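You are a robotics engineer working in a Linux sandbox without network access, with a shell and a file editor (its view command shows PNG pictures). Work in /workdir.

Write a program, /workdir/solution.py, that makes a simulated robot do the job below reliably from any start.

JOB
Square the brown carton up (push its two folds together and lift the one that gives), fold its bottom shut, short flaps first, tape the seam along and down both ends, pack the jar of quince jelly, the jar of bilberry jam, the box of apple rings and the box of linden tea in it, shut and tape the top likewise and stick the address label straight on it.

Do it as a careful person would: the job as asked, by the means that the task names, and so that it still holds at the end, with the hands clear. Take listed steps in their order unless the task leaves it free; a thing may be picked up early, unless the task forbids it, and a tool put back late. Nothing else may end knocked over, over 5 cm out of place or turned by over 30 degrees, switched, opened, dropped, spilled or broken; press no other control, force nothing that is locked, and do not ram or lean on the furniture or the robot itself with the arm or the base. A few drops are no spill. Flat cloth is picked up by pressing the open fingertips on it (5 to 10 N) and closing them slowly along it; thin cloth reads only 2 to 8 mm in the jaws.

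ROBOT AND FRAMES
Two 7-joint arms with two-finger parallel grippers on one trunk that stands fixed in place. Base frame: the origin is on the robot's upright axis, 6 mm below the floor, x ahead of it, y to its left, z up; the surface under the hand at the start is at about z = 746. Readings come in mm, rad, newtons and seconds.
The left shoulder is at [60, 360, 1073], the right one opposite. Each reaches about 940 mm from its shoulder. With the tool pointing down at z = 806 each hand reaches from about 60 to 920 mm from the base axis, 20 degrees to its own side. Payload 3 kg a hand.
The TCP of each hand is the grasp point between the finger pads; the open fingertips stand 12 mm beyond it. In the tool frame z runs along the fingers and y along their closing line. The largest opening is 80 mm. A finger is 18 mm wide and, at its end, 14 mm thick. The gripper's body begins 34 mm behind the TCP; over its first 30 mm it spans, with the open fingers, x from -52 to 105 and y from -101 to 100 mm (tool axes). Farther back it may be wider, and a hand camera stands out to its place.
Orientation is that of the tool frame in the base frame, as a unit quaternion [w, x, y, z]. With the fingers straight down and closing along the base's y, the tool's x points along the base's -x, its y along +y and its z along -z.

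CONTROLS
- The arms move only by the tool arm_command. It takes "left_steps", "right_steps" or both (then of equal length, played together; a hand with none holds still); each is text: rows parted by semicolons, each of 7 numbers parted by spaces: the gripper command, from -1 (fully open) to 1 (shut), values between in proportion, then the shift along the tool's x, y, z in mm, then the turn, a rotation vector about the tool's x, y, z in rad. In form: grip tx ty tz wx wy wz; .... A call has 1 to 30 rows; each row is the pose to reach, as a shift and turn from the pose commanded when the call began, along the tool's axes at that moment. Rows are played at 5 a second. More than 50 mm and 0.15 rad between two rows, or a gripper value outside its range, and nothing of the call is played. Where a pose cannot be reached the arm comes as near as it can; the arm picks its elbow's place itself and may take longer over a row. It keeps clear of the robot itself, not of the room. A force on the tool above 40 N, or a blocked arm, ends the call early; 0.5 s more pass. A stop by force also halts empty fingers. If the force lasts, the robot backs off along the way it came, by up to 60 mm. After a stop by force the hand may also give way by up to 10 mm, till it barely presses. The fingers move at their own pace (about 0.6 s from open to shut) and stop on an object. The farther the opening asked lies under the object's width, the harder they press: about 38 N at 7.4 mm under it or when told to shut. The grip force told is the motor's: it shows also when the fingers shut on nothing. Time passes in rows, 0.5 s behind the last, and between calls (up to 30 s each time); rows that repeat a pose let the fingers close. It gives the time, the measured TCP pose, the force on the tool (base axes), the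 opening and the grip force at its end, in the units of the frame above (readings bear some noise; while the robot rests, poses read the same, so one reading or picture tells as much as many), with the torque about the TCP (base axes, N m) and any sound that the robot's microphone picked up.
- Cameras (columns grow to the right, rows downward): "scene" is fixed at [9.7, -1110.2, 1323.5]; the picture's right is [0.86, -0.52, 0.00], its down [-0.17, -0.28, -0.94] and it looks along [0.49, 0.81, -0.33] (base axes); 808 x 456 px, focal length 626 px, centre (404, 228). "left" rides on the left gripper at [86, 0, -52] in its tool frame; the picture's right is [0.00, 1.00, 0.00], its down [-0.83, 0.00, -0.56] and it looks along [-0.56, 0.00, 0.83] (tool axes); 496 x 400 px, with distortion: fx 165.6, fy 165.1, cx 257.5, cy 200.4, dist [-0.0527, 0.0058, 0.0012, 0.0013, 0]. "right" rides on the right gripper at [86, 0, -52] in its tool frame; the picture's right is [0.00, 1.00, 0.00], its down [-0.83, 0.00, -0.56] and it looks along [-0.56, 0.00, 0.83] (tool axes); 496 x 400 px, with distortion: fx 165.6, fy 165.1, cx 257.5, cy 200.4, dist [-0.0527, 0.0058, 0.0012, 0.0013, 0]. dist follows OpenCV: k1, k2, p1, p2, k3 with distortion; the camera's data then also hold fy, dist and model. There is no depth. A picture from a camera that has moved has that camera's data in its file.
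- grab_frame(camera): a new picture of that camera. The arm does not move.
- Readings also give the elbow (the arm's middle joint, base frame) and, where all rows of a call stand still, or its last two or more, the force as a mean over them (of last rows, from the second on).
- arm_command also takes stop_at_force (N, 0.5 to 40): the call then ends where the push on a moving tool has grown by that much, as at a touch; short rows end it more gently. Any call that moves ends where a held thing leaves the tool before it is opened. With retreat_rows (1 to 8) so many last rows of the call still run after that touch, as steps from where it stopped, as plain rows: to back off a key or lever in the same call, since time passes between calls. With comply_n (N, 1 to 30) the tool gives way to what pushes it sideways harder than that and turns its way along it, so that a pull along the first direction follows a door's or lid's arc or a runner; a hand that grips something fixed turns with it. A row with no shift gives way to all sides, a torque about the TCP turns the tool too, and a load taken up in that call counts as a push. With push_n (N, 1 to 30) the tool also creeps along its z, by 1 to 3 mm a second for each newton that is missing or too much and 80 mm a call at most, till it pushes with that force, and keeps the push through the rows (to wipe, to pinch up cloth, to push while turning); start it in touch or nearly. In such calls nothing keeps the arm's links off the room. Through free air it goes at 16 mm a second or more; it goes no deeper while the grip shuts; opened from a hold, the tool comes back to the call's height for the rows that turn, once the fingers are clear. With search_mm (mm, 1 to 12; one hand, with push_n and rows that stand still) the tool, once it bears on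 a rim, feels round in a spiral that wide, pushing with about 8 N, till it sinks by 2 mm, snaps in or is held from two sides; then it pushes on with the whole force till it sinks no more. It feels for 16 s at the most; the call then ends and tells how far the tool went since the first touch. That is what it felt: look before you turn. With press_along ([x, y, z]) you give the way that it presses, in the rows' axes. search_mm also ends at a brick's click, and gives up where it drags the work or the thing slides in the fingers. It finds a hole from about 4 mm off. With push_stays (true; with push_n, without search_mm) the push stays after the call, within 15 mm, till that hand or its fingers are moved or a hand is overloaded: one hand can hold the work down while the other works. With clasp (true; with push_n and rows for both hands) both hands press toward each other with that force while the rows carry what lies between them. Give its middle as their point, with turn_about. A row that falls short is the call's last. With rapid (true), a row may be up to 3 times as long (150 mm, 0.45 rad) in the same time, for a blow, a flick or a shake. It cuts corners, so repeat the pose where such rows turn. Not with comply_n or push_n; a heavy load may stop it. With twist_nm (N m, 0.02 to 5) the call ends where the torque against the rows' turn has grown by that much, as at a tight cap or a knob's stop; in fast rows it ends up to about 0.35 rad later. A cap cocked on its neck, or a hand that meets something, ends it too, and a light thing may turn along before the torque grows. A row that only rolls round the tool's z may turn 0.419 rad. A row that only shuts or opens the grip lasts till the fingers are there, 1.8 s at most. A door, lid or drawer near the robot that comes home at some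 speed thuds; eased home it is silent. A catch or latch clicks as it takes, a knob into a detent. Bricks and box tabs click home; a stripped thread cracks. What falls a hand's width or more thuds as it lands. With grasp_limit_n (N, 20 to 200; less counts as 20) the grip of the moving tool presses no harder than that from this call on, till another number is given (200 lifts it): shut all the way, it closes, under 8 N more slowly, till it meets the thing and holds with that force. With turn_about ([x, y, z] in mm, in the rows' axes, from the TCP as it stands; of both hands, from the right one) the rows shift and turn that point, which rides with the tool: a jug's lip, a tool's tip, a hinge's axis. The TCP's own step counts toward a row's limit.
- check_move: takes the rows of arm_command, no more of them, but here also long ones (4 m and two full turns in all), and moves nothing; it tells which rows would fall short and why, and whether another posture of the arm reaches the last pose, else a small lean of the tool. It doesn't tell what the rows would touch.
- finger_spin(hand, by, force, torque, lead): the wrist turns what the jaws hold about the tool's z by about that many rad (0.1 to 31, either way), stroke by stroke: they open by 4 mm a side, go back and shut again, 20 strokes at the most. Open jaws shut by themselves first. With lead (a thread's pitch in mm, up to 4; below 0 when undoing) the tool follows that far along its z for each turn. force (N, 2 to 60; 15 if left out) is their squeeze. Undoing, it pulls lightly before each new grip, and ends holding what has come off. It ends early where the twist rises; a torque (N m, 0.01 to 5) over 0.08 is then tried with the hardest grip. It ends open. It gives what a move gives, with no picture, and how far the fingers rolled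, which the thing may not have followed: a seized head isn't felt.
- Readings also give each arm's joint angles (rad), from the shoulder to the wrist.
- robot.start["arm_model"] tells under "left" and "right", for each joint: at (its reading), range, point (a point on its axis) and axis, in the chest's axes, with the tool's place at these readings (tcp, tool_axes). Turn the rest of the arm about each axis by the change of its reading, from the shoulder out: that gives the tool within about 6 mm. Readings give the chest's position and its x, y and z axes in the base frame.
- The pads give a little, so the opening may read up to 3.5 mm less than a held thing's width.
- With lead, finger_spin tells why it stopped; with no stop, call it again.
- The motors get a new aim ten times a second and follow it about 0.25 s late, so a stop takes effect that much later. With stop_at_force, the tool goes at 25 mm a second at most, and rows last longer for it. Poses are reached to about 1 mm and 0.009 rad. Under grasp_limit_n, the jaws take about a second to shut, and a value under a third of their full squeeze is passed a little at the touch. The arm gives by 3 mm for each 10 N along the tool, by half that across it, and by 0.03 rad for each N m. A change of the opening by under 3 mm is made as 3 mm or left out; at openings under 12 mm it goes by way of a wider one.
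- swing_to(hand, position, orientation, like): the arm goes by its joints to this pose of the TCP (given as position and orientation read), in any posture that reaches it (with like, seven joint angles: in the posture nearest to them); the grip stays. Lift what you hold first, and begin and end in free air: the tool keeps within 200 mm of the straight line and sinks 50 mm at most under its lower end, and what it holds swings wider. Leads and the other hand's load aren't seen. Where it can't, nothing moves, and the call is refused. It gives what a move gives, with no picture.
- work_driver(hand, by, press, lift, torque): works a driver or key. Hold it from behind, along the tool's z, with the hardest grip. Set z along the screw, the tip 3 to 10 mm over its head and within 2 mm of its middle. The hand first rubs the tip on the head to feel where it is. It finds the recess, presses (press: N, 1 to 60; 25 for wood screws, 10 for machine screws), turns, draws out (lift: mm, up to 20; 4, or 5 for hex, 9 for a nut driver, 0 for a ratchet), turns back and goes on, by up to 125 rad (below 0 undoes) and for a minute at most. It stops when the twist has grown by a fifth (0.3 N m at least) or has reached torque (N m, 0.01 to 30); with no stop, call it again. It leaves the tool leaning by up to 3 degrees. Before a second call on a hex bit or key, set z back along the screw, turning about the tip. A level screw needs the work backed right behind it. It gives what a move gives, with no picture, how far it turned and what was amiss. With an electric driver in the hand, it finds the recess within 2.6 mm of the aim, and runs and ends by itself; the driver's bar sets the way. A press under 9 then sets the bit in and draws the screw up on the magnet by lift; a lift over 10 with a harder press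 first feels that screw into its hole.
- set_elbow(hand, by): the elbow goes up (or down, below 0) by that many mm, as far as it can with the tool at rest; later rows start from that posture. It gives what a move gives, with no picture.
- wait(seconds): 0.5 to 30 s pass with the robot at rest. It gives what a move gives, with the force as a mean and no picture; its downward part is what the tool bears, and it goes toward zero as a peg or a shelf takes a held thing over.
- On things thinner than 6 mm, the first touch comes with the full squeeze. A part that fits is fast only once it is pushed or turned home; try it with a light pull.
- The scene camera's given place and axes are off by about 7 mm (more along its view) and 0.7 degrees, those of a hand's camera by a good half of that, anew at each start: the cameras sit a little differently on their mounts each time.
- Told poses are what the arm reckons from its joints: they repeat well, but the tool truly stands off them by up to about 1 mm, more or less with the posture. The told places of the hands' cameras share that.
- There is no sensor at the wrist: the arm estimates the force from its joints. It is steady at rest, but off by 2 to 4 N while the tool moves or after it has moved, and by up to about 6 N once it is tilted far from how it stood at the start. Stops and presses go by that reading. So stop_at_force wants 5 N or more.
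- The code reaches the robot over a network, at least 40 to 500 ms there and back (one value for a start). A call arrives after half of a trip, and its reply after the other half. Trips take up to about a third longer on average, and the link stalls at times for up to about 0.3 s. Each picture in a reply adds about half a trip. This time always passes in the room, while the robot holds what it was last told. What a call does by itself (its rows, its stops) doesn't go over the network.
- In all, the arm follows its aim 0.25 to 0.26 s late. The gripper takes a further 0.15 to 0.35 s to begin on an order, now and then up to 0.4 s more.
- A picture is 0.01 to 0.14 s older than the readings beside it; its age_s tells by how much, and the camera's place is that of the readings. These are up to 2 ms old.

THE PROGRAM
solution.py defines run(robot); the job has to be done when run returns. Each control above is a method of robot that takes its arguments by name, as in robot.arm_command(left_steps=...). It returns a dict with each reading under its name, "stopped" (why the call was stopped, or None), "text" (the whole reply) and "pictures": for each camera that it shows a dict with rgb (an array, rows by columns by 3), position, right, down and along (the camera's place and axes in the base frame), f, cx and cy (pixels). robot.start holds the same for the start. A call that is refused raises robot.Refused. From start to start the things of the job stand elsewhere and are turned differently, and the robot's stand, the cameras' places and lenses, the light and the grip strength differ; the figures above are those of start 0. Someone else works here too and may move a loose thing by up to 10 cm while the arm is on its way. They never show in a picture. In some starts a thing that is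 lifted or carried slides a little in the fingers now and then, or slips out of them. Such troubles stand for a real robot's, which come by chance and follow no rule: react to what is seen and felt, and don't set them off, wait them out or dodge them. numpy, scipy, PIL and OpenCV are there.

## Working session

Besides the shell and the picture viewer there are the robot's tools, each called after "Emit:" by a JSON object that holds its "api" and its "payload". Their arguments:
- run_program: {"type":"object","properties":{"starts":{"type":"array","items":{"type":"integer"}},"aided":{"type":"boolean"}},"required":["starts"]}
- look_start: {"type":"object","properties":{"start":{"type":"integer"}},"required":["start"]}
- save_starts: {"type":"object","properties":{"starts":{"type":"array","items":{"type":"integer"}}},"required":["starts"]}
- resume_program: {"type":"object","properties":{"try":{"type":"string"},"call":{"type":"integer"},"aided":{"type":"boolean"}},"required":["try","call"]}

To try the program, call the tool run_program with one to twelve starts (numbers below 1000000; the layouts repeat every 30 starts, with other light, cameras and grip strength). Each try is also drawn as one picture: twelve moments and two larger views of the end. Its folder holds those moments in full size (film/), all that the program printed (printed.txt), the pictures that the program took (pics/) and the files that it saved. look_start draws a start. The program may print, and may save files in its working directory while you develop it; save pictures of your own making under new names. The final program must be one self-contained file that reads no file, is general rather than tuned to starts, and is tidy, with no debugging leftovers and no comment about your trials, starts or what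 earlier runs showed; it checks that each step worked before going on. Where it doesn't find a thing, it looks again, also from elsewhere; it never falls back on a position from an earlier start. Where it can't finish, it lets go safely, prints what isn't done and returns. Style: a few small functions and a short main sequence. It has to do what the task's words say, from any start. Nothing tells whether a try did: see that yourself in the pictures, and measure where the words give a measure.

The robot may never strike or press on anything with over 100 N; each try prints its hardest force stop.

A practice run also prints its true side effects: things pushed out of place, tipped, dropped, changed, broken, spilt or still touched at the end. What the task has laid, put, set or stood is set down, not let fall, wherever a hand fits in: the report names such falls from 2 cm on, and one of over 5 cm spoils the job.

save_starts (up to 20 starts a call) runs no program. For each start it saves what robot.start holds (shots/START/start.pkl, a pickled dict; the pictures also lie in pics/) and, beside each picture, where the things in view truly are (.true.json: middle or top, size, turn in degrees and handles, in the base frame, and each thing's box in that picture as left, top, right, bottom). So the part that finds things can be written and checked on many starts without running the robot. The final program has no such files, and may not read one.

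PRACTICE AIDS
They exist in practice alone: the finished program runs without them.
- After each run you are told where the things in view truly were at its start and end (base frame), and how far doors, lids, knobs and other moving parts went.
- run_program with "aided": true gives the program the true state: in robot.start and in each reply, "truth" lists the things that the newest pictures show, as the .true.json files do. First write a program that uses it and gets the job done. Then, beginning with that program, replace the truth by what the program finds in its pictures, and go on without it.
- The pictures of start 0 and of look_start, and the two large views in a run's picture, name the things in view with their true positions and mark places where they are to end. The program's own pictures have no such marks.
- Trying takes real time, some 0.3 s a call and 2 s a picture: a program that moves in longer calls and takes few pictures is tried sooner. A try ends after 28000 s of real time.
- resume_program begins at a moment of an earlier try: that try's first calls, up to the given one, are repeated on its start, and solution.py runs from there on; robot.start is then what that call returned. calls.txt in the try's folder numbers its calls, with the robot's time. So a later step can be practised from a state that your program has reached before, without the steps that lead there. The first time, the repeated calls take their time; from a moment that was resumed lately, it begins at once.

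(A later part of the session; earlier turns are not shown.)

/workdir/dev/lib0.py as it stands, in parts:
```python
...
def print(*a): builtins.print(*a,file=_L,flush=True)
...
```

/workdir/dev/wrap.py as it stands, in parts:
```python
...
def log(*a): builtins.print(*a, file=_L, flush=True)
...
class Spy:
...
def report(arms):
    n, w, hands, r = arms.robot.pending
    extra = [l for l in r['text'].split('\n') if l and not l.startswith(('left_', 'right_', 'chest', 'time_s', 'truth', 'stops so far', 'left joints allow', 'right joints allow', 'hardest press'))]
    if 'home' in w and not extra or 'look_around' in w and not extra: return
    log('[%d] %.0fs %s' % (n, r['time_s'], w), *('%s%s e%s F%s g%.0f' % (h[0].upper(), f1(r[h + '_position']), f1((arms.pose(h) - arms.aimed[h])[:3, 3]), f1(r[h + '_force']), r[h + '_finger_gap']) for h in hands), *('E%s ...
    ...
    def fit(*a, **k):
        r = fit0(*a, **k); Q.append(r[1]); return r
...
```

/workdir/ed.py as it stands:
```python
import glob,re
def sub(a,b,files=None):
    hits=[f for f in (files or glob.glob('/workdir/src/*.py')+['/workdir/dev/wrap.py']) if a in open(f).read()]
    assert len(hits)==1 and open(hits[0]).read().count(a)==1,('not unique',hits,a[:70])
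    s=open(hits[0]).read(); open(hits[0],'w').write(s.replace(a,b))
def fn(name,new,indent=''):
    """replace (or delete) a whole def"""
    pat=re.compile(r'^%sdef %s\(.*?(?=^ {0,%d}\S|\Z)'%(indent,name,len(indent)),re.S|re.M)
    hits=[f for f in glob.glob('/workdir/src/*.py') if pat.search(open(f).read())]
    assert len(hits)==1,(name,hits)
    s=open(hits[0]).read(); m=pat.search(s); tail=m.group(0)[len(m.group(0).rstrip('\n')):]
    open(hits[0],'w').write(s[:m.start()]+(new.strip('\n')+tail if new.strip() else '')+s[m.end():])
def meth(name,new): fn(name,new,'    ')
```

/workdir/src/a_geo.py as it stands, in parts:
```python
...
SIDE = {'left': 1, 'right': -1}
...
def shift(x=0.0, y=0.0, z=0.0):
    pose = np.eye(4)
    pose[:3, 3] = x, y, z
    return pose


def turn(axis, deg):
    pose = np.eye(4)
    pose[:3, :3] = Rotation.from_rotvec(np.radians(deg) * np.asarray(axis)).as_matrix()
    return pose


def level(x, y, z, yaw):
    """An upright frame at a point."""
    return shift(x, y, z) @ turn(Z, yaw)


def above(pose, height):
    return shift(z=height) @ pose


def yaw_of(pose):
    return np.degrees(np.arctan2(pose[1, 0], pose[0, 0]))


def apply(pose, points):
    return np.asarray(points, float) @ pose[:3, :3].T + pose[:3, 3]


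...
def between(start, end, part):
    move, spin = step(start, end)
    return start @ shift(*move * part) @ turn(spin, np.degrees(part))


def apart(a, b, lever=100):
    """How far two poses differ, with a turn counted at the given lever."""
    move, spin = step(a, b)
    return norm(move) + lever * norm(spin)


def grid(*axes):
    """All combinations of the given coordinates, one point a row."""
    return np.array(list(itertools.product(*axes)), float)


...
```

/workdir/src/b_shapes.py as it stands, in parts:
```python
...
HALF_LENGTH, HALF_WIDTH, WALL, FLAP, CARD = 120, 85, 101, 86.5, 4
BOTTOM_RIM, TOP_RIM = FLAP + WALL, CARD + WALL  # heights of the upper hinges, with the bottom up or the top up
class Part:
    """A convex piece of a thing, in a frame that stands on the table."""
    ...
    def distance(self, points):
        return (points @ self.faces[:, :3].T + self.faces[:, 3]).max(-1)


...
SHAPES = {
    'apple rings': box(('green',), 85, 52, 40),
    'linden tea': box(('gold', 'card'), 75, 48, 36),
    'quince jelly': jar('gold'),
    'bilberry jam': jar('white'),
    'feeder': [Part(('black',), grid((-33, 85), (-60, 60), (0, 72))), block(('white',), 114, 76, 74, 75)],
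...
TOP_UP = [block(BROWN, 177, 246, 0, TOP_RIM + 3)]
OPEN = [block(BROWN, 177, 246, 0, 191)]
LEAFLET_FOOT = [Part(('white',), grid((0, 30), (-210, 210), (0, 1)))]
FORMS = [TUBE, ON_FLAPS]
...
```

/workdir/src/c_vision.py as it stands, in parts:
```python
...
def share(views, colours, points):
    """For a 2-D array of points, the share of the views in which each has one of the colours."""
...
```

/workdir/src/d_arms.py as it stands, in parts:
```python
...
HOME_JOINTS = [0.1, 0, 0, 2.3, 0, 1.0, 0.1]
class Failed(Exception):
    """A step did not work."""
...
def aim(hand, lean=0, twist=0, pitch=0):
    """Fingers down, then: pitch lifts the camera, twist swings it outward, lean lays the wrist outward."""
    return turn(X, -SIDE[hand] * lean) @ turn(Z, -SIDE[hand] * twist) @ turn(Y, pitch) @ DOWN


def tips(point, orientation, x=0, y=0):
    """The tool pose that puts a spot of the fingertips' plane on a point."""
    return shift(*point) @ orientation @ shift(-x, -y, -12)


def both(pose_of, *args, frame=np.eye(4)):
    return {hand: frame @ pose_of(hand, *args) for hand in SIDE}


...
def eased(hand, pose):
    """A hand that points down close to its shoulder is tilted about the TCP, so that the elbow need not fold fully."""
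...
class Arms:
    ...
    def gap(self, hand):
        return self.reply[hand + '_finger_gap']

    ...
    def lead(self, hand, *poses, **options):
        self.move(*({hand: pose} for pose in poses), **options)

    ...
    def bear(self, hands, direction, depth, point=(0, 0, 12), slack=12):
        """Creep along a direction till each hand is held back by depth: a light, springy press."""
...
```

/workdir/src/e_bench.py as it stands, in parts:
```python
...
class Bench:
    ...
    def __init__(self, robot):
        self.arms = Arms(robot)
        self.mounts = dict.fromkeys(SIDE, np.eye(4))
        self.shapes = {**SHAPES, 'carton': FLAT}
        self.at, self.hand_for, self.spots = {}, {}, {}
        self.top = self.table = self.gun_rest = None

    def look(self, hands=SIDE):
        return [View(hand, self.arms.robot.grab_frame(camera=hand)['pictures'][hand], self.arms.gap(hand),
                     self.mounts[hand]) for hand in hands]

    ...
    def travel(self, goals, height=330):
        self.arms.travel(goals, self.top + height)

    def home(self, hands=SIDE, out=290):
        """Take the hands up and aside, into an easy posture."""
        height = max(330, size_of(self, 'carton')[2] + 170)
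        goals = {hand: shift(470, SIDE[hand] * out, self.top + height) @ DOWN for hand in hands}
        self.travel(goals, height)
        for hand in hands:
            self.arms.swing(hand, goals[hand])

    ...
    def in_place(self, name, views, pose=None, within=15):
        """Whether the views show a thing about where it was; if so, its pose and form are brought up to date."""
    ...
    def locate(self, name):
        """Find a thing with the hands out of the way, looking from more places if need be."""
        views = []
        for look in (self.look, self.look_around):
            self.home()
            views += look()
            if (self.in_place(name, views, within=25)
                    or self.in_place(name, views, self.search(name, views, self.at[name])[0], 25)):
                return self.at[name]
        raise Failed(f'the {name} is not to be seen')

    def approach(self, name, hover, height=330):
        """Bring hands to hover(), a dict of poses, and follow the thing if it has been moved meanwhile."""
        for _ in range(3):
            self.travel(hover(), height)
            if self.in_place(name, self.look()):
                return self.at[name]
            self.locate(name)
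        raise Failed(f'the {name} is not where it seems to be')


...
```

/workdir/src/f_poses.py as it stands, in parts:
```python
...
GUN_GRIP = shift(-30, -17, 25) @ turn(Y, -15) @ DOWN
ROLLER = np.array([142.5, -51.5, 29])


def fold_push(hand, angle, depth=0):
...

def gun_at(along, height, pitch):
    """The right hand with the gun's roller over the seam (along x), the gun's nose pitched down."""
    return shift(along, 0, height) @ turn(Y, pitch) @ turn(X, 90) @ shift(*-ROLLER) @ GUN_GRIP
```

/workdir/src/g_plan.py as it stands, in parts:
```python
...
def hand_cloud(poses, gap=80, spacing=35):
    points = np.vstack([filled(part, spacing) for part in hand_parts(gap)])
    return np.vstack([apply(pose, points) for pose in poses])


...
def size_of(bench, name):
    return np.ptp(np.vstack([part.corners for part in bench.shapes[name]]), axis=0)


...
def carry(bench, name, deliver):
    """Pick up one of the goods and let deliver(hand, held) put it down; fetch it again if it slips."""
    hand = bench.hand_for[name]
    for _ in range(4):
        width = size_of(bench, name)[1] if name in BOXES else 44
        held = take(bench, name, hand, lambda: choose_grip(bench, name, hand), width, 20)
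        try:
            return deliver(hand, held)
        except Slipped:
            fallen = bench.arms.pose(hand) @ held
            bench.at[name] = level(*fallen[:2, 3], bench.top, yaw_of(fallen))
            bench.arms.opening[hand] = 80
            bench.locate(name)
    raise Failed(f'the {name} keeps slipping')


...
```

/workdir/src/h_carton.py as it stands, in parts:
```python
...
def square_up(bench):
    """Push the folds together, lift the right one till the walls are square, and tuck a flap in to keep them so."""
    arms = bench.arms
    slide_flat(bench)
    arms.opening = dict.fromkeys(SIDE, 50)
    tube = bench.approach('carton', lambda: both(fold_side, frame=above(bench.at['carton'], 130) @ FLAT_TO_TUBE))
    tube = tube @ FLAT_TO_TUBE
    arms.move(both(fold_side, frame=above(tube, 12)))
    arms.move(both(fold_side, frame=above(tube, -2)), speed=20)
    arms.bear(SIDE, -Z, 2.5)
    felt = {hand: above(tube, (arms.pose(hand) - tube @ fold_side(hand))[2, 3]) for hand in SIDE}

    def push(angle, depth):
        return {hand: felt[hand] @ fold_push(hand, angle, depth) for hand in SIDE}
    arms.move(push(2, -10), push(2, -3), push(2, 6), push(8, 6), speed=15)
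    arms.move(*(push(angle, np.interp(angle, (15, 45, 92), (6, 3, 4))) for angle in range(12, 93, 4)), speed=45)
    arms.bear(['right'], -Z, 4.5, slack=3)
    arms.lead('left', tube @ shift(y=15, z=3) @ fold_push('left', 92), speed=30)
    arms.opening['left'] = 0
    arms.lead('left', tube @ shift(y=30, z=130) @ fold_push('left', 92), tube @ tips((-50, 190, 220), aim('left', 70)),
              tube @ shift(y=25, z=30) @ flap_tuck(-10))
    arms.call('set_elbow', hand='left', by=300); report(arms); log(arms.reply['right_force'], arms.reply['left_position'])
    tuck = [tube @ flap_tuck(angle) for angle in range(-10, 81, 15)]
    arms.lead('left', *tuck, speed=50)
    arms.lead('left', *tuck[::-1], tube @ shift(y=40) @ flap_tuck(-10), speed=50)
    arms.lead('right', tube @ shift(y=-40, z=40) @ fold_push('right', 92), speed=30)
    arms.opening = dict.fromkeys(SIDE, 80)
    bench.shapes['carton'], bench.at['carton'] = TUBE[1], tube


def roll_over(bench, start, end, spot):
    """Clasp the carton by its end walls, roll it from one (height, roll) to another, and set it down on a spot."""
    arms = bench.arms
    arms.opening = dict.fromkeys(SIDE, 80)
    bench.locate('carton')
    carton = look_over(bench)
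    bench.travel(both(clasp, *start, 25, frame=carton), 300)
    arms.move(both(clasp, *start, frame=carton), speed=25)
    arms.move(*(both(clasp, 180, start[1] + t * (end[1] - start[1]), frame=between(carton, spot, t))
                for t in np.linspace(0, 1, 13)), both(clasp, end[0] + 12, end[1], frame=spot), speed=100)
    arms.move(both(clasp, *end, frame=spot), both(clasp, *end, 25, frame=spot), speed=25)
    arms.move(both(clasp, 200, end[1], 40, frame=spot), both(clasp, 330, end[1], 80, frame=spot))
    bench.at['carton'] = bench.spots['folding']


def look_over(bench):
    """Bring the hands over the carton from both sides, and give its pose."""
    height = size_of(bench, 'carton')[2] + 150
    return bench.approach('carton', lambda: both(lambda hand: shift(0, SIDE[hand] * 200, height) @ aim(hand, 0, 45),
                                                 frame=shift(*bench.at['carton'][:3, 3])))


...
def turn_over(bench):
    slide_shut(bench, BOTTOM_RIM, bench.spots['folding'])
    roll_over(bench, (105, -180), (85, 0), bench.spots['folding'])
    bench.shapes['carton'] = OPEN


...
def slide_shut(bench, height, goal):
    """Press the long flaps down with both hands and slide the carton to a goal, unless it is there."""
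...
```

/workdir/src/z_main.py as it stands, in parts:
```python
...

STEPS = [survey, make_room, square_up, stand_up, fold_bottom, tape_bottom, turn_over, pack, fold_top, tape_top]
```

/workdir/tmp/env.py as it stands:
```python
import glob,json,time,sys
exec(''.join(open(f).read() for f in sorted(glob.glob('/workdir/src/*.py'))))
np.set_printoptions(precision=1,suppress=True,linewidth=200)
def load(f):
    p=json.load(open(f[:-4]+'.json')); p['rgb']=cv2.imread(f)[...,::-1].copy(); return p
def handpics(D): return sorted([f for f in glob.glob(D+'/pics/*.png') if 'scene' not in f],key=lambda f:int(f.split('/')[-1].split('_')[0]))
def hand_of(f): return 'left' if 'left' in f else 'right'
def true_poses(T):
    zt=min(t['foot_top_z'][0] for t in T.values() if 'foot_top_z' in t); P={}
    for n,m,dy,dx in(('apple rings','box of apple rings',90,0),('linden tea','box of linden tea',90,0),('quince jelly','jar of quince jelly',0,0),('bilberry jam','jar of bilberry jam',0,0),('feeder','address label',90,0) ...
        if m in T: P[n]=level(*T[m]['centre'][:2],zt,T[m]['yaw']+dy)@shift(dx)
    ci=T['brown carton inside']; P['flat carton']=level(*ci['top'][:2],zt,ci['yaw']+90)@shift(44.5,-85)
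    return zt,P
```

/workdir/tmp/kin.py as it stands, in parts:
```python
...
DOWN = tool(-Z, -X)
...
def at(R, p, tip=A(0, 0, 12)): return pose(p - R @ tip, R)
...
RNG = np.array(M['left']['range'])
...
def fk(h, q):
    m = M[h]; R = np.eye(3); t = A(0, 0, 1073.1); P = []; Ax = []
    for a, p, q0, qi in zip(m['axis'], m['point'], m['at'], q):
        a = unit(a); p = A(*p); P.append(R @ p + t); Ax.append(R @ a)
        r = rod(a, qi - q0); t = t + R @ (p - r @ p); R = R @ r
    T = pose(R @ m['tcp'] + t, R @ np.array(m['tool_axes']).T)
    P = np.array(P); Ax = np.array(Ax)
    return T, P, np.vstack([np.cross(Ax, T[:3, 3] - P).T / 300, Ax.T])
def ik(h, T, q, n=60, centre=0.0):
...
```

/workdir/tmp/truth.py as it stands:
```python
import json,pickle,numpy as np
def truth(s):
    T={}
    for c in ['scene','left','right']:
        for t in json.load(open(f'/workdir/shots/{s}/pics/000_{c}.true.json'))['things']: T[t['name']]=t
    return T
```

Emit:
{"api": "resume_program", "payload": {"try": "053_start5", "call": 152, "aided": true}}

```text
start 5: the program ran to its end; ended at 407 s after 44 calls; force stops 0; side effects: parcel back bottom is still touched; parcel gun is still touched; picture: runs/055_start5/film.png
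truly, at the start (base frame, mm): jar of quince jelly middle [427.0, 408.0, 764.0], turned 179.0 degrees; brown carton inside top [511.0, 136.0, 822.0], turned -88.0 degrees; jar of bilberry jam middle [736.0, -221.0, 764.0], turned 68.0 degrees; box of apple rings middle [432.0, -239.0, 753.0], turned -98.0 degrees; box of linden tea middle [600.0, 367.0, 751.0], turned 173.0 degrees; address label middle [751.0, 377.0, 808.0], turned -59.0 degrees; brown carton back bottom flap middle [469.0, -35.0, 745.0], turned to 0.0 degrees (shut 90.0, open 0.0); brown carton right bottom flap middle [475.0, -70.0, 738.0], turned to -0.0 degrees (shut 90.0, open 0.0); brown carton back wall middle [563.0, -31.0, 745.0], turned to 178.0 degrees (shut 90.0, open 0.0); brown carton right wall middle [565.0, -67.0, 738.0], turned to 2.0 degrees (shut 90.0, open 0.0); brown carton left bottom flap middle [464.0, 170.0, 742.0], turned to 0.0 degrees (shut 90.0, open 0.0); brown carton left wall middle [554.0, 173.0, 742.0], turned to 2.0 degrees (shut 90.0, open 0.0); brown carton front bottom flap middle [462.0, 134.0, 735.0], turned to 0.0 degrees (shut 90.0, open 0.0); brown carton left top flap middle [644.0, 177.0, 742.0], turned to 0.0 degrees (shut 90.0, open 0.0); brown carton back top flap middle [657.0, -27.0, 745.0], turned to 0.0 degrees (shut 90.0, open 0.0); label feeder middle [773.0, 390.0, 771.0], turned -59.0 degrees
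truly, at the end (base frame, mm): brown carton middle [521.0, -17.0, 870.0], turned 2.0 degrees; jar of quince jelly middle [427.0, 408.0, 764.0], turned 179.0 degrees; brown carton inside top [519.0, 70.0, 914.0], turned 2.0 degrees; jar of bilberry jam middle [736.0, -221.0, 764.0], turned 68.0 degrees; box of apple rings middle [600.0, -500.0, 753.0], turned -98.0 degrees; brown carton back bottom flap middle [524.0, 114.0, 920.0], turned to 90.0 degrees (shut 90.0, open 0.0); blue tape gun middle [344.0, 65.0, 1069.0], turned 1.0 degrees; brown carton back wall middle [523.0, 157.0, 870.0], turned to 92.3 degrees (shut 90.0, open 0.0); brown carton left bottom flap middle [443.0, 67.0, 917.0], turned to 89.8 degrees (shut 90.0, open 0.0); brown carton front bottom flap middle [520.0, 27.0, 920.0], turned to 90.0 degrees (shut 90.0, open 0.0); brown carton left wall middle [400.0, 67.0, 870.0], turned to 87.7 degrees (shut 90.0, open 0.0); brown carton back top flap middle [523.0, 157.0, 776.0], turned to 0.8 degrees (shut 90.0, open 0.0); brown carton left top flap middle [400.0, 67.0, 780.0], turned to 0.0 degrees (shut 90.0, open 0.0); brown carton right top flap middle [644.0, 73.0, 780.0], turned to -0.0 degrees (shut 90.0, open 0.0); brown carton front top flap middle [521.0, -16.0, 776.0], turned to 0.3 degrees (shut 90.0, open 0.0)
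truly, parts that move: brown carton back bottom flap turns from 90 (shut) to 0 (open) degrees: 0 at the start, 0 to 90.3 on the way, 90 at the end; brown carton right bottom flap turns from 90 (shut) to 0 (open) degrees: -0 at the start, -0 to 90 on the way, 89.8 at the end; brown carton back wall turns from 90 (shut) to 0 (open) degrees: 178 at the start, 92.1 to 178 on the way, 92.3 at the end; brown carton right wall turns from 90 (shut) to 0 (open) degrees: 2 at the start, 2 to 87.9 on the way, 87.7 at the end; brown carton left bottom flap turns from 90 (shut) to 0 (open) degrees: 0 at the start, 0 to 90 on the way, 89.8 at the end; brown carton left wall turns from 90 (shut) to 0 (open) degrees: 2 at the start, 2 to 87.9 on the way, 87.7 at the end; brown carton front bottom flap turns from 90 (shut) to 0 (open) degrees: 0 at the start, 0 to 90.3 on the way, 90 at the end; brown carton left top flap turns from 90 (shut) to 0 (open) degrees: 0 at the start, 0 to 0 on the way, 0 at the end
```

Emit:
{"api": "resume_program", "payload": {"try": "054_start6", "call": 197, "aided": true}}

```text
start 6: the program ran to its end; ended at 417 s after 46 calls; force stops 0; side effects: parcel back bottom is still touched; parcel gun is still touched; picture: runs/056_start6/film.png
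truly, at the start (base frame, mm): brown carton middle [584.0, 77.0, 741.0], turned -120.0 degrees; jar of quince jelly middle [439.0, 267.0, 770.0], turned 25.0 degrees; brown carton inside top [545.0, 99.0, 828.0], turned -120.0 degrees; jar of bilberry jam middle [546.0, -266.0, 770.0], turned -114.0 degrees; box of apple rings middle [431.0, -262.0, 759.0], turned 78.0 degrees; box of linden tea middle [645.0, 291.0, 757.0], turned 177.0 degrees; address label middle [730.0, 309.0, 814.0], turned -85.0 degrees; label feeder middle [756.0, 311.0, 777.0], turned -85.0 degrees; brown carton back top flap middle [580.0, -117.0, 751.0], turned to 0.0 degrees (shut 90.0, open 0.0); brown carton left bottom flap middle [523.0, 152.0, 748.0], turned to 0.0 degrees (shut 90.0, open 0.0); brown carton back wall middle [499.0, -70.0, 751.0], turned to 178.0 degrees (shut 90.0, open 0.0); brown carton front bottom flap middle [502.0, 124.0, 741.0], turned to 0.0 degrees (shut 90.0, open 0.0); brown carton left wall middle [601.0, 107.0, 748.0], turned to 2.0 degrees (shut 90.0, open 0.0); blue tape gun middle [613.0, -446.0, 768.0], turned 16.0 degrees; leaflet middle [887.0, -16.0, 872.0], turned -95.0 degrees; brown carton front top flap middle [665.0, 30.0, 741.0], turned to 0.0 degrees (shut 90.0, open 0.0)
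truly, at the end (base frame, mm): jar of quince jelly middle [600.0, 460.0, 770.0], turned 25.0 degrees; jar of bilberry jam middle [720.0, -299.0, 770.0], turned -114.0 degrees; box of apple rings middle [400.0, -419.0, 759.0], turned 78.0 degrees; box of linden tea middle [741.0, 460.0, 757.0], turned 177.0 degrees; address label middle [730.0, 309.0, 814.0], turned -85.0 degrees; brown carton back bottom flap middle [511.0, 113.0, 926.0], turned to 90.0 degrees (shut 90.0, open 0.0); blue tape gun middle [331.0, 63.0, 1075.0], turned 2.0 degrees; brown carton back wall middle [510.0, 156.0, 876.0], turned to 92.3 degrees (shut 90.0, open 0.0); brown carton left bottom flap middle [431.0, 65.0, 923.0], turned to 89.7 degrees (shut 90.0, open 0.0); brown carton front bottom flap middle [508.0, 26.0, 926.0], turned to 90.0 degrees (shut 90.0, open 0.0); brown carton left wall middle [388.0, 65.0, 876.0], turned to 87.7 degrees (shut 90.0, open 0.0); brown carton back top flap middle [510.0, 156.0, 782.0], turned to 0.5 degrees (shut 90.0, open 0.0); brown carton left top flap middle [388.0, 65.0, 786.0], turned to -0.0 degrees (shut 90.0, open 0.0); label feeder middle [756.0, 311.0, 777.0], turned -85.0 degrees; leaflet middle [887.0, -16.0, 872.0], turned -95.0 degrees
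truly, parts that move: brown carton back top flap turns from 90 (shut) to 0 (open) degrees: 0 at the start, 0 to 1.3 on the way, 0.5 at the end; brown carton left bottom flap turns from 90 (shut) to 0 (open) degrees: 0 at the start, 0 to 90 on the way, 89.7 at the end; brown carton back wall turns from 90 (shut) to 0 (open) degrees: 178 at the start, 92 to 178 on the way, 92.3 at the end; brown carton front bottom flap turns from 90 (shut) to 0 (open) degrees: 0 at the start, 0 to 90.3 on the way, 90 at the end; brown carton left wall turns from 90 (shut) to 0 (open) degrees: 2 at the start, 2 to 88 on the way, 87.7 at the end; brown carton front top flap turns from 90 (shut) to 0 (open) degrees: 0 at the start, 0 to 0.8 on the way, 0.8 at the end; brown carton right bottom flap turns from 90 (shut) to 0 (open) degrees: 88.4 at the start, 88.4 to 90 on the way, 89.7 at the end; brown carton right wall turns from 90 (shut) to 0 (open) degrees: 87.9 at the start, 87.7 to 88 on the way, 87.7 at the end
```

```bash
cd /workdir && grep -hE '^(REL|FAIL|CRASH|=====)|## [^h]' runs/05[56]*/log.txt | tr -s ' ' | cut -c5-170
```

```text
= trial call 152 t 339.7
(165, 80, 100) (166,-1,80) (1,1,29) F (-1,-1,-3) T-0.1 g21.8 L (1,2,9) c(522.0,70.0,870.0) yaw-89 
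(150, -50, 100) (150,-0,-50) (-0,0,29) F (2,-2,-3) T0.1 g21.8 L (1,1,9) c(522.0,70.0,870.0) yaw-89 
(134, -50, 100) (137,-1,-52) (0,0,29) F (3,1,-2) T-0.5 g21.8 L (0,1,9) c(522.0,70.0,870.0) yaw-89 
(132, -50, 100) (137,-1,-52) (-0,0,29) F (5,2,-2) T-0.7 g21.8 L (0,2,9) c(522.0,70.0,870.0) yaw-89 rip
(132, -35, 100) (137,-2,-37) (-0,0,30) F (3,0,-3) T-0.6 g21.8 L (0,2,9) c(522.0,70.0,870.0) yaw-89 rip
(132, -20, 100) (137,-2,-21) (-1,1,29) F (4,-0,-2) T-0.6 g21.8 L (-0,2,9) c(522.0,70.0,870.0) yaw-89 rip
(132, -3, 100) (135,-0,-3) (-1,1,29) F (5,-1,-1) T-0.3 g21.8 L (0,2,8) c(522.0,70.0,870.0) yaw-88 rip
(129, 3, 97) (132,-0,3) (-1,0,30) F (5,0,-1) T-0.4 g21.8 L (0,2,9) c(522.0,70.0,870.0) yaw-88 
(126, 6, 95) (129,-1,7) (-0,1,29) F (5,-1,1) T-0.2 g21.8 L (-0,2,9) c(522.0,70.0,870.0) yaw-88 
(120, 6, 90) (120,0,8) (-1,1,29) F (2,1,4) T-0.0 g21.8 L (1,1,6) c(522.0,70.0,870.0) yaw-88 
(95, 5, 90) (94,-0,7) (-0,0,29) F (3,-1,7) T0.4 g21.8 L (2,1,4) c(522.0,70.0,870.0) yaw-88 rip
(70, 5, 90) (69,-0,7) (-0,0,30) F (3,-0,8) T0.3 g21.8 L (2,1,4) c(522.0,70.0,870.0) yaw-88 rip
left up (68,-0,7) (-0,1,30) F (1,1,7) T0.4 g21.8 L (1,0,1) c(522.0,70.0,870.0) yaw-88 
left down (67,-0,7) (-1,1,30) F (1,1,7) T0.3 g21.8 L (-4,-2,16) c(522.0,70.0,870.0) yaw-88 
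(55, 5, 90) (54,-1,7) (-0,-0,29) F (2,-0,7) T0.2 g21.8 L (-4,-1,16) c(522.0,70.0,870.0) yaw-88 rip
(40, 5, 90) (38,-1,7) (-0,1,29) F (2,-2,4) T0.2 g21.8 L (-4,-1,16) c(522.0,70.0,870.0) yaw-88 
(0, 5, 80) (-1,-1,7) (-0,0,29) F (2,-0,4) T0.0 g21.8 L (-4,-1,16) c(522.0,70.0,870.0) yaw-88 rip, rip
(-50, 5, 60) (-50,-1,7) (-1,1,29) F (0,-0,4) T-0.2 g21.8 L (-4,-0,16) c(522.0,70.0,870.0) yaw-88 rip, rip, rip
(-110, 5, 45) (-109,-1,7) (-1,0,29) F (1,-2,1) T-0.2 g21.8 L (-4,-1,16) c(522.0,70.0,870.0) yaw-88 rip, rip, rip
= end call 193 t 404.9
= trial call 197 t 365.2
(165, 80, 100) (165,0,79) (-2,-1,28) F (-2,-1,-4) T0.2 g22.1 L (-1,-1,10) c(510.0,70.0,876.0) yaw-88 
(150, -50, 100) (150,-0,-51) (-2,-0,28) F (-2,-3,-5) T0.3 g22.1 L (-1,-2,10) c(510.0,70.0,876.0) yaw-88 
(134, -50, 100) (138,-0,-51) (-1,0,28) F (1,-1,-5) T-0.3 g22.1 L (-1,-1,11) c(510.0,70.0,876.0) yaw-88 
(132, -50, 100) (137,-1,-51) (-1,-0,28) F (1,-1,-4) T-0.3 g22.1 L (-1,-1,10) c(510.0,70.0,876.0) yaw-88 
(130, -50, 100) (135,-0,-51) (-1,1,28) F (1,-2,-4) T-0.3 g22.4 L (-2,-1,10) c(510.0,70.0,876.0) yaw-88 rip
(130, -35, 100) (135,-1,-37) (-1,1,28) F (2,-1,-4) T-0.3 g22.4 L (-1,-1,10) c(510.0,70.0,876.0) yaw-88 
(130, -20, 100) (134,-1,-21) (-2,1,28) F (1,1,-4) T-0.3 g22.4 L (-2,-1,10) c(510.0,70.0,876.0) yaw-88 
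(130, -3, 100) (133,0,-3) (-1,1,28) F (2,-1,-2) T-0.0 g22.4 L (-1,-1,10) c(510.0,70.0,876.0) yaw-88 
(129, 3, 97) (131,-0,3) (-1,0,28) F (0,-1,-5) T-0.2 g22.4 L (-1,-1,10) c(510.0,70.0,876.0) yaw-88 rip
(126, 6, 95) (128,-1,7) (-1,1,28) F (2,-1,-2) T-0.3 g22.4 L (-1,-1,10) c(510.0,70.0,876.0) yaw-88 
(120, 6, 90) (122,0,9) (-1,1,28) F (0,-1,2) T-0.0 g22.4 L (-1,-1,9) c(510.0,70.0,876.0) yaw-88 
(95, 5, 90) (93,-1,8) (-1,0,29) F (-0,-1,4) T0.6 g22.1 L (-0,-1,8) c(510.0,70.0,876.0) yaw-88 rip
(70, 5, 90) (69,-1,8) (-1,-0,29) F (-1,-1,5) T0.4 g22.1 L (-0,-1,8) c(510.0,70.0,876.0) yaw-88 rip
left up (68,-1,7) (-1,-0,28) F (-2,-1,2) T0.6 g22.1 L (0,1,2) c(510.0,70.0,876.0) yaw-88 
left down (68,-1,7) (-1,0,28) F (-1,-1,3) T0.6 g22.1 L (-2,1,16) c(510.0,69.5,876.0) yaw-88 
(55, 5, 90) (54,-1,8) (-1,0,28) F (0,-2,4) T0.5 g22.1 L (-2,1,16) c(510.0,69.5,876.0) yaw-88 rip
(40, 5, 90) (39,-1,8) (-0,-1,29) F (-1,0,5) T0.4 g22.1 L (-2,0,16) c(510.0,69.5,876.0) yaw-88 rip
(0, 5, 80) (0,-1,7) (-1,-0,29) F (-1,-1,5) T0.2 g22.1 L (-5,-0,20) c(510.0,69.0,876.0) yaw-88 rip
(-50, 5, 60) (-50,-1,6) (-1,0,28) F (-0,-2,1) T-0.1 g22.1 L (-5,0,20) c(510.0,69.5,876.0) yaw-88 rip, rip, rip
(-110, 5, 45) (-110,-0,6) (-1,1,29) F (-2,-0,0) T-0.1 g22.1 L (-5,0,20) c(510.0,69.5,876.0) yaw-88 rip, rip, rip
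= end call 240 t 416.6
```

```bash
cd /workdir && rm -f tmp/m.png; ./show.py 54 3 330 right:-4,-2 scene:-1
```

```text
(no output)
```

View /workdir/tmp/m.png

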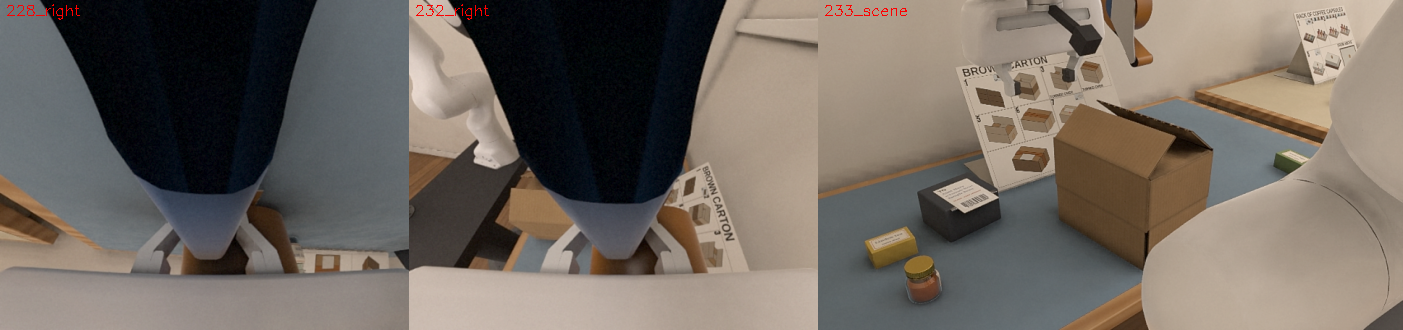

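```bash
cd /workdir/tmp && cat lay.py kin.py | head -70
```

```text
from truth import *
from vis import *
def rect(c,sz,yaw):
    a=np.radians(yaw);R=np.array([[np.cos(a),-np.sin(a)],[np.sin(a),np.cos(a)]])
    return np.array([c[:2]+R@np.array([sx*sz[0]/2,sy*sz[1]/2]) for sx,sy in((1,1),(1,-1),(-1,-1),(-1,1))])
def layout(s):
    T=truth(s); zt=min(t['foot_top_z'][0] for t in T.values() if 'foot_top_z' in t)
    ci=T['brown carton inside']; a=np.radians(ci['yaw']+90); u=np.array([np.cos(a),np.sin(a)]); v=np.array([-u[1],u[0]])
    c=np.array(ci['top'][:2])+44.5*u-85*v
    return T,zt,c,ci['yaw']+90
if __name__=='__main__':
  ims=[]
  for s in range(30):
    T,zt,c,yaw=layout(s)
    res=4.5; xr=(-750,750); yr=(150,1150)
    im=None
    for cam in('scene','left','right'):
        p=load(f'/workdir/shots/{s}/pics/000_{cam}.png')
        w=plane(p,(0,0,zt),(0,-1,0),(1,0,0),xr,yr,res).astype(int)
        m=(w[...,0]>w[...,2]*1.1+3)
        im=m if im is None else im|m
    im=np.where(im[...,None],np.array([230,210,190],'u1'),np.array([255,255,255],'u1'))
    px=lambda P:np.array([((-p[1]-xr[0])/res,(yr[1]-p[0])/res) for p in P]).round().astype('i4')
    cv2.fillPoly(im,[px(rect(c,(274,410),yaw))],(60,110,160))
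    a=np.radians(yaw);cv2.circle(im,tuple(px([c+185*np.array([-np.sin(a),np.cos(a)])])[0].tolist()),3,(255,255,255),-1)
    for n,t in T.items():
        if 'size' in t and 'centre' in t and 'carton' not in n:
            col={'jar':(0,0,200),'box':(0,160,0),'lab':(0,0,0),'add':(200,200,200),'lea':(128,128,128),'blu':(200,60,0)}[n[:3]]
            cv2.fillPoly(im,[px(rect(np.array(t['centre']),t['size'],t['yaw']))],col)
    cv2.drawMarker(im,tuple(px([(500,0)])[0].tolist()),(255,0,255),0,8)
    cv2.putText(im,str(s),(3,16),0,0.6,(0,0,0),2); im[-1]=0; im[:,-1]=0
    ims.append(im)
  cv2.imwrite('m.png',np.vstack([np.hstack(ims[i:i+5]) for i in range(0,30,5)]))
import numpy as np, pickle
from scipy.spatial.transform import Rotation as Rot
from scipy.optimize import minimize
np.set_printoptions(precision=2, suppress=True, linewidth=200)
A = lambda *v: np.array(v, float)
X, Y, Z = np.eye(3)
def unit(v): v = np.asarray(v, float); return v / np.linalg.norm(v)
def rot(axis, deg): return Rot.from_rotvec(unit(axis) * np.radians(deg)).as_matrix()
def tool(z, x):
    z = unit(z); x = unit(np.asarray(x, float) - z * (z @ np.asarray(x, float)))
    return np.column_stack([x, np.cross(z, x), z])
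DOWN = tool(-Z, -X)
def pose(p, R):
    T = np.eye(4); T[:3, :3] = R; T[:3, 3] = p; return T
def at(R, p, tip=A(0, 0, 12)): return pose(p - R @ tip, R)
M = pickle.load(open('/workdir/shots/5/start.pkl', 'rb'))['arm_model']
RNG = np.array(M['left']['range'])
def rod(a, t):
    K = np.array([[0, -a[2], a[1]], [a[2], 0, -a[0]], [-a[1], a[0], 0]]); return np.eye(3) + np.sin(t) * K + (1 - np.cos(t)) * K @ K
def fk(h, q):
    m = M[h]; R = np.eye(3); t = A(0, 0, 1073.1); P = []; Ax = []
    for a, p, q0, qi in zip(m['axis'], m['point'], m['at'], q):
        a = unit(a); p = A(*p); P.append(R @ p + t); Ax.append(R @ a)
        r = rod(a, qi - q0); t = t + R @ (p - r @ p); R = R @ r
    T = pose(R @ m['tcp'] + t, R @ np.array(m['tool_axes']).T)
    P = np.array(P); Ax = np.array(Ax)
    return T, P, np.vstack([np.cross(Ax, T[:3, 3] - P).T / 300, Ax.T])
def ik(h, T, q, n=60, centre=0.0):
    q = np.array(q, float)
    for i in range(n):
        F, P, J = fk(h, q)
        e = np.r_[(T[:3, 3] - F[:3, 3]) / 300, Rot.from_matrix(T[:3, :3] @ F[:3, :3].T).as_rotvec()]
        if np.linalg.norm(e) < 1e-4 and not centre: break
        Jp = J.T @ np.linalg.inv(J @ J.T + 1e-3 * np.eye(6))
        push = np.exp(-(q - RNG[:, 0]) / .2) - np.exp(-(RNG[:, 1] - q) / .2)
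        d = Jp @ e + (np.eye(7) - np.linalg.pinv(J) @ J) @ push * (centre if i < n - 8 else 0)
        q = np.clip(q + d / max(1, np.abs(d).max() / .3), *RNG.T)
```

```bash
cd /workdir && cat > src/i_tape.py <<'E'
# ------------------------------------------------------------------ taping

# The roller's way: along the seam, over the top face, and the gun's pitch.
TO_FAR_END = [(165, 80, 100), (150, -50, 100)]
ONTO_SEAM = [(132, -3, 100), (131, 5, 98), (127, 12, 95), (120, 12, 92), (116, 5, 92), (70, 5, 92)]
ALONG_SEAM = [(40, 5, 92), (0, 5, 80), (-50, 4, 60), (-110, 3, 45)]
DOWN_NEAR_END = [(-120, 4, 40), (-128, 4, 30), (-134, -2, 20), (-135, -11, 12), (-130, -12, 12), (-130, -55, 12)]
CUT = [(-132, -55, 25), (-132, -55, 45), (-136, -55, 55), (-140, -55, 65), (-160, -55, 65)]
AWAY = [(-170, 40, 65), (50, 80, 65)]


def take_gun(bench):
    """Grip the handle so that the roll bears against the fingers."""
    bench.home()
    take(bench, 'tape gun', lambda: bench.at['tape gun'] @ shift(4) @ GUN_GRIP, 22, 200, run_up=16)
    bench.gun_rest = bench.arms.aimed['right']
    bench.arms.lead('right', above(bench.gun_rest, 320), speed=150)


def gun_grip(bench, top):
    """See from the left hand how the gun lies in the right one. Gives the hand's pose in the gun's frame."""
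    bench.travel({'left': top @ shift(-30, 0, 280) @ aim('left', pitch=-40)})
    bench.arms.lead('right', top @ shift(y=-170) @ gun_at(130, 100, 85), top @ gun_at(*TO_FAR_END[0]))
    hand = bench.arms.pose('right')
    pose, quality = fit(GUN_ON_EDGE, bench.look(['left']), hand @ inv(GUN_GRIP) @ turn(X, 90))
    grip = turn(X, 90) @ inv(pose) @ hand
    log('gun', quality, apply(GUN_GRIP @ inv(grip), [(0, 0, 29), ROLLER]).ravel(), bench.arms.robot.fresh.get('blue tape gun') and apply(GUN_GRIP @ inv(hand), bench.arms.robot.truth['blue tape gun']['centre']), bench.arms.reply['right_finger_force'])
    return GUN_GRIP


def put_gun_back(bench):
    arms, rest = bench.arms, bench.gun_rest
    arms.lead('right', above(rest, 320), above(rest, 40))
    arms.lead('right', rest, speed=30)
    arms.grip(['right'], 50)
    bench.gun_rest = None
    arms.lead('right', rest @ shift(z=-120), speed=120)
    arms.opening['right'] = 80


def lay_tape(bench, top):
    """The left hand holds the flaps down while the right one runs the gun up the far end, along and down the near."""
    arms = bench.arms
    grip = gun_grip(bench, top)

    def run_gun(way, **pace):
        arms.heard = ''
        arms.lead('right', *(top @ gun_at(*place, grip) for place in way), **pace)
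        return arms.heard
    astride = top @ tips((-70, 0, 0), DOWN)
    arms.lead('left', above(astride, 80))
    arms.lead('left', above(astride, 25), speed=80)
    arms.lead('left', above(astride, -4), speed=25)
    arms.bear(['left'], -Z, 4.5)
    log('felt', (arms.pose('left') - astride)[2, 3])
    top = above(top, (arms.pose('left') - astride)[2, 3])
    run_gun(TO_FAR_END)
    caught = next((along for along in range(133, 116, -2) if 'rip' in run_gun([(along, -50, 100)], speed=15)), None)
    if not caught:
        raise Failed('the tape does not catch')
    run_gun([(caught, -10, 100), *ONTO_SEAM], speed=20)
    beside = top @ tips((0, 62, -9), aim('left', 40, 90), 9)
    arms.lead('left', above(astride, 40), shift(0, 150, 60) @ astride, above(beside, 30))
    arms.lead('left', beside, speed=25)
    run_gun(ALONG_SEAM, speed=30)
    run_gun(DOWN_NEAR_END, speed=25, spin=20)
    run_gun(CUT, speed=30, spin=15)
    arms.lead('left', shift(0, 40, 40) @ beside, shift(0, 200, 120) @ beside, speed=120)
    run_gun(AWAY)


def look_at_ends(bench):
    """Views of the shut carton from beyond both of its ends."""
    frame = above(bench.at['carton'], size_of(bench, 'carton')[2] + 150)
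    bench.travel(both(lambda hand: shift(0, SIDE[hand] * 200) @ aim(hand, 0, 90), frame=frame))
    return bench.look()


def is_taped(bench, height):
    """Whether tape shows on both sides of the seam and well down both ends."""
    for view in look_at_ends(bench):
        end = SIDE[view.hand]
        for patch in (grid((-8, 8), end * np.arange(0, 115, 5), (0,)), grid((-8, 8), (end * 124,), range(-40, -10, 2))):
            log('CHECK tape', share([view], ('tape',), apply(above(bench.at['carton'], height + CARD), [patch])).mean())
            if share([view], ('tape',), apply(above(bench.at['carton'], height + CARD), [patch])).mean() < .8:
                return False
    return True


def tape(bench, height, spot):
    """Tape the flaps at a height shut, and slide the carton on to a spot."""
    slide_shut(bench, height, bench.spots['taping'] @ turn(Z, 90))
    top = above(look_over(bench), height + CARD) @ turn(Z, -90)
    take_gun(bench)
    lay_tape(bench, top)
    put_gun_back(bench)
    slide_shut(bench, height, bench.spots[spot])
    if not is_taped(bench, height):
        raise Failed('the tape does not cover the seam and both ends')


def tape_bottom(bench):
    tape(bench, BOTTOM_RIM, 'folding')


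def tape_top(bench):
    tape(bench, TOP_RIM, 'labelling')


E
cat > src/k_label.py <<'E'
# ------------------------------------------------------------------ labelling


def take_label(bench):
    arms = bench.arms
    feeder = bench.approach('feeder', lambda: {'left': bench.at['feeder'] @ shift(-20, 0, 220) @ aim('left', 0, 45)})
    arms.opening['left'] = 40
    arms.lead('left', feeder @ shift(-60, 0, 120) @ LABEL_GRIP, feeder @ shift(-50) @ LABEL_GRIP)
    arms.lead('left', feeder @ LABEL_GRIP, speed=30)
    arms.grip(['left'], 0)
    arms.lead('left', feeder @ shift(-10, 0, 15) @ LABEL_GRIP, speed=30)
    arms.lead('left', feeder @ shift(-30, 0, 50) @ LABEL_GRIP, speed=30)
    arms.lead('left', feeder @ shift(-60, 0, 150) @ LABEL_GRIP, speed=60)


E
python3 - <<'E'
from ed import *
sub('''def gun_at(along, height, pitch):''','''def gun_at(along, height, pitch, grip=GUN_GRIP):''')
sub("shift(*-ROLLER) @ GUN_GRIP","shift(*-ROLLER) @ grip")
sub("ROLLER = np.array([142.5, -51.5, 29])","ROLLER = np.array([142.5, -51.5, 29])\nLABEL_GRIP = tips((-38, 0, 75.5), turn(Y, -55) @ aim('left', 0, 90))\nLABEL_PLACE = level(0, 30, TOP_RIM + CARD - 75, -90)")
sub("LEAFLET_FOOT =","GUN_ON_EDGE = [Part(part.colours, apply(turn(X, -90), part.corners)) for part in SHAPES['tape gun']]\nLEAFLET_FOOT =")
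fn('take','''
def take(bench, name, choose, width, limit, run_up=0):
    """Grip a thing at the pose that choose() gives, after a level run-up. Gives the thing's pose in the hand."""
    arms, hand = bench.arms, bench.hand_for[name]
    for _ in range(3):
        arms.opening[hand] = 80
        bench.approach(name, lambda: {hand: above(choose(), 85)})
        grip = choose()
        start = shift(*-run_up * bench.at[name][:3, 0]) @ grip
        arms.opening[hand] = min(80, width + 20)
        if apart(above(grip, 85), arms.aimed[hand]) > 40:
            bench.travel({hand: above(grip, 85)}, 200)
        arms.lead(hand, above(start, 40), start, speed=90)
        if run_up:
            arms.grip([hand], width + 8)
            arms.lead(hand, grip, speed=25)
        arms.grip([hand], 0, limit)
        if abs(arms.gap(hand) - width) < 5:
            return inv(grip) @ bench.at[name]
        arms.grip([hand], min(80, width + 30))
        bench.locate(name)
    raise Failed(f'the {name} could not be gripped')
''')
sub("take(bench, name, hand, lambda:","take(bench, name, lambda:")
sub("        self.at, self.hand_for, self.spots = {}, {}, {}\n","        self.at, self.spots, self.hand_for = {}, {}, {'feeder': 'left', 'tape gun': 'right'}\n")
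sub("            views += look()\n","            views += [view for view in look() if self.hand_for.get(name, view.hand) == view.hand]\n")
sub("            if self.in_place(name, self.look()):\n                return self.at[name]\n            self.locate","            if self.in_place(name, self.look(hover())):\n                return self.at[name]\n            self.locate")
sub("    slide_shut(bench, BOTTOM_RIM, bench.spots['folding'])\n    roll_over","    roll_over")
sub("; report(arms); log(arms.reply['right_force'], arms.reply['left_position'])","")
sub("fold_top, tape_top]","fold_top, tape_top, take_label]")
E
cat > tmp/k3.py <<'E'
import kin
from truth import truth
from env import *
for s in range(30):
    zt,P=true_poses(truth(s))
    if 'feeder' not in P: print(s,'none'); continue
    F=P['feeder']; q=np.array(HOME_JOINTS,float); way=[shift(470,290,zt+330)@DOWN,F@shift(-20,0,220)@aim('left',0,45),F@shift(-60,0,120)@LABEL_GRIP,F@shift(-50)@LABEL_GRIP,F@LABEL_GRIP]
    worst=9;err=0
    for a,b in zip(way,way[1:]):
        for t in np.linspace(0,1,6):
            T=between(a,b,t); r=kin.ik('left',T,q,30,.03); q=r[0] if isinstance(r,tuple) else r
            err=max(err,apart(kin.fk('left',q)[0],T)); m=np.minimum(q-kin.RNG[:,0],kin.RNG[:,1]-q)
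            if m.min()<worst: worst=m.min(); j=m.argmin()
    cloud=hand_cloud(way[2:],40,15)
    rooms=[TOP_UP[0].distance(apply(inv(level(500,y,zt,0)),cloud)).min() for y in (0,-50,-100,-150)]
    print(s,F[:2,3],'%.0f'%yaw_of(F),'err %.0f margin %.2f j%d'%(err,worst,j+1),np.round(rooms),'low %.0f'%(cloud[:,2].min()-zt))
E
cd tmp; python3 k3.py
```

```text
0 [699. 223.] 2 err 0 margin 0.21 j5 [ 41.  88. 138. 188.] low 19
1 [606. 296.] 5 err 0 margin 0.09 j5 [ 97. 144. 194. 243.] low 19
2 [675. 151.] 23 err 0 margin 0.57 j4 [-54. -44.  -1.  32.] low 19
3 [650. 348.] 9 err 0 margin 0.06 j5 [123. 173. 221. 271.] low 19
4 [673. 248.] 31 err 0 margin 0.54 j4 [-25.  13.  41.  70.] low 19
5 [751. 377.] 31 err 0 margin 0.54 j4 [ 58.  86. 136. 186.] low 19
6 [730. 309.] 5 err 0 margin 0.06 j5 [107. 157. 206. 256.] low 19
7 [686. 355.] 7 err 2 margin 0.00 j5 [141. 191. 240. 290.] low 19
8 [703. 247.] -25 err 69 margin 0.00 j6 [102. 152. 202. 252.] low 19
9 [713. 178.] -2 err 0 margin 0.21 j5 [  7.  55. 105. 155.] low 19
10 [738. 176.] -27 err 64 margin 0.00 j6 [ 47.  84. 133. 183.] low 19
11 [726. 256.] -22 err 76 margin 0.00 j6 [107. 157. 207. 257.] low 19
12 [676. 232.] 10 err 0 margin 0.42 j5 [ 17.  58. 101. 151.] low 19
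13 [742. 166.] 18 err 0 margin 0.55 j4 [-51. -11.  20.  55.] low 19
14 [747. 255.] 30 err 0 margin 0.56 j4 [-15.  17.  49.  75.] low 19
15 [746. 316.] -15 err 77 margin 0.00 j6 [158. 208. 258. 308.] low 19
16 [785. 201.] -17 err 71 margin 0.00 j6 [ 65. 103. 146. 196.] low 19
17 [628. 380.] 32 err 0 margin 0.41 j4 [ 58.  85. 135. 185.] low 19
18 [591. 269.] 5 err 0 margin 0.19 j5 [ 74. 120. 167. 216.] low 19
19 [614. 296.] 2 err 0 margin 0.00 j5 [112. 161. 211. 261.] low 19
20 [623. 318.] 8 err 0 margin 0.10 j5 [101. 148. 198. 247.] low 19
21 [672. 272.] -5 err 14 margin 0.00 j5 [102. 152. 202. 252.] low 19
22 [705. 192.] 26 err 0 margin 0.56 j4 [-51. -14.  17.  49.] low 19
23 [517. 383.] -15 err 130 margin 0.00 j4 [225. 275. 325. 375.] low 19
24 [499. 383.] -29 err 67 margin 0.00 j4 [241. 291. 341. 391.] low 19
25 [687. 307.] -27 err 45 margin 0.00 j7 [164. 214. 264. 314.] low 19
26 [561. 247.] 2 err 0 margin 0.18 j5 [ 65. 115. 163. 212.] low 19
27 [673. 325.] -43 err 44 margin 0.00 j7 [191. 241. 291. 341.] low 19
28 [580. 324.] -11 err 215 margin 0.00 j4 [162. 212. 262. 312.] low 19
29 [806. 325.] -22 err 0 margin 0.04 j6 [176. 226. 276. 326.] low 19
```

```bash
cd /workdir/tmp && cat > k3.py <<'E'
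import kin
from truth import truth
from env import *
def test(way,hand='left'):
    q=np.array(HOME_JOINTS,float); worst=9;err=0
    for a,b in zip(way,way[1:]):
        for t in np.linspace(0,1,5):
            T=eased(hand,between(a,b,t)); r=kin.ik(hand,T,q,20,.03); q=r[0] if isinstance(r,tuple) else r
            err=max(err,apart(kin.fk(hand,q)[0],T)); m=np.minimum(q-kin.RNG[:,0],kin.RNG[:,1]-q)
            if m.min()<worst: worst=m.min(); j=m.argmin()
    return '%3.0f %.2f j%d E%.0f|'%(err,worst,j+1,kin.fk(hand,q)[1][3][1])
if __name__=='__main__':
  for s in (0,2,4,5,8,13,17,22,23,24,27,28,29):
    zt,P=true_poses(truth(s)); F=P['feeder']; out=[]
    for d in (-30,-45,-60,-90):
        G=tips((-42,15,75.5),turn(Z,d+90)@aim('left',55))
        way=[shift(470,290,zt+330)@DOWN,F@shift(-20,0,220)@DOWN,F@shift(-60,0,120)@G,F@shift(-50)@G,F@G]
        cloud=hand_cloud(way[2:],40,15)
        out.append('%4.0f '%TOP_UP[0].distance(apply(inv(level(500,0,zt,0)),cloud)).min()+test(way))
    print(s,F[:2,3],'%.0f'%yaw_of(F),*out)
E
python3 k3.py
```

```text
0 [699. 223.] 2   31   0 0.16 j5 E348|   53   0 0.56 j4 E373|   78   0 0.56 j4 E385|   85   0 0.56 j4 E407|
2 [675. 151.] 23  -22  79 0.00 j6 E147|  -22 136 0.00 j6 E284|  -22   0 0.09 j5 E324|   -9   0 0.57 j4 E378|
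4 [673. 248.] 31  -15 108 0.00 j6 E169|   -1 169 0.00 j6 E329|   11   0 0.09 j5 E354|   59   0 0.54 j4 E396|
5 [751. 377.] 31  108 120 0.00 j6 E357|  121   0 0.10 j5 E381|  135   0 0.54 j4 E441|  183   0 0.54 j4 E460|
8 [703. 247.] -25  117   0 0.56 j4 E387|  125   0 0.56 j4 E400|  128   0 0.56 j4 E409|  123   0 0.56 j4 E413|
13 [742. 166.] 18  -15  88 0.00 j6 E223|  -22  84 0.00 j6 E404|  -16   0 0.39 j5 E384|   21   0 0.55 j4 E415|
17 [628. 380.] 32  109  61 0.00 j5 E138|  121   0 0.03 j5 E367|  135   0 0.38 j4 E380|  182   0 0.46 j4 E405|
22 [705. 192.] 26  -22  78 0.00 j6 E169|  -22 127 0.00 j6 E322|  -17   0 0.14 j5 E344|   20   0 0.56 j4 E401|
23 [517. 383.] -15  230   0 0.13 j4 E361|  252   0 0.25 j4 E377|  257   0 0.38 j4 E389|  257   0 0.47 j4 E398|
24 [499. 383.] -29  260   0 0.26 j4 E376|  265   0 0.40 j4 E387|  267   0 0.43 j4 E392|  260   0 0.43 j4 E390|
27 [673. 325.] -43  213   0 0.54 j4 E420|  215   0 0.54 j4 E428|  213   0 0.54 j4 E431|  205   0 0.54 j4 E423|
28 [580. 324.] -11  162   0 0.23 j4 E357|  187   0 0.30 j4 E369|  194   0 0.42 j4 E381|  196   0 0.56 j4 E396|
29 [806. 325.] -22  188   0 0.55 j4 E438|  200   0 0.55 j4 E447|  204   0 0.55 j4 E453|  203   8 0.33 j2 E446|
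```

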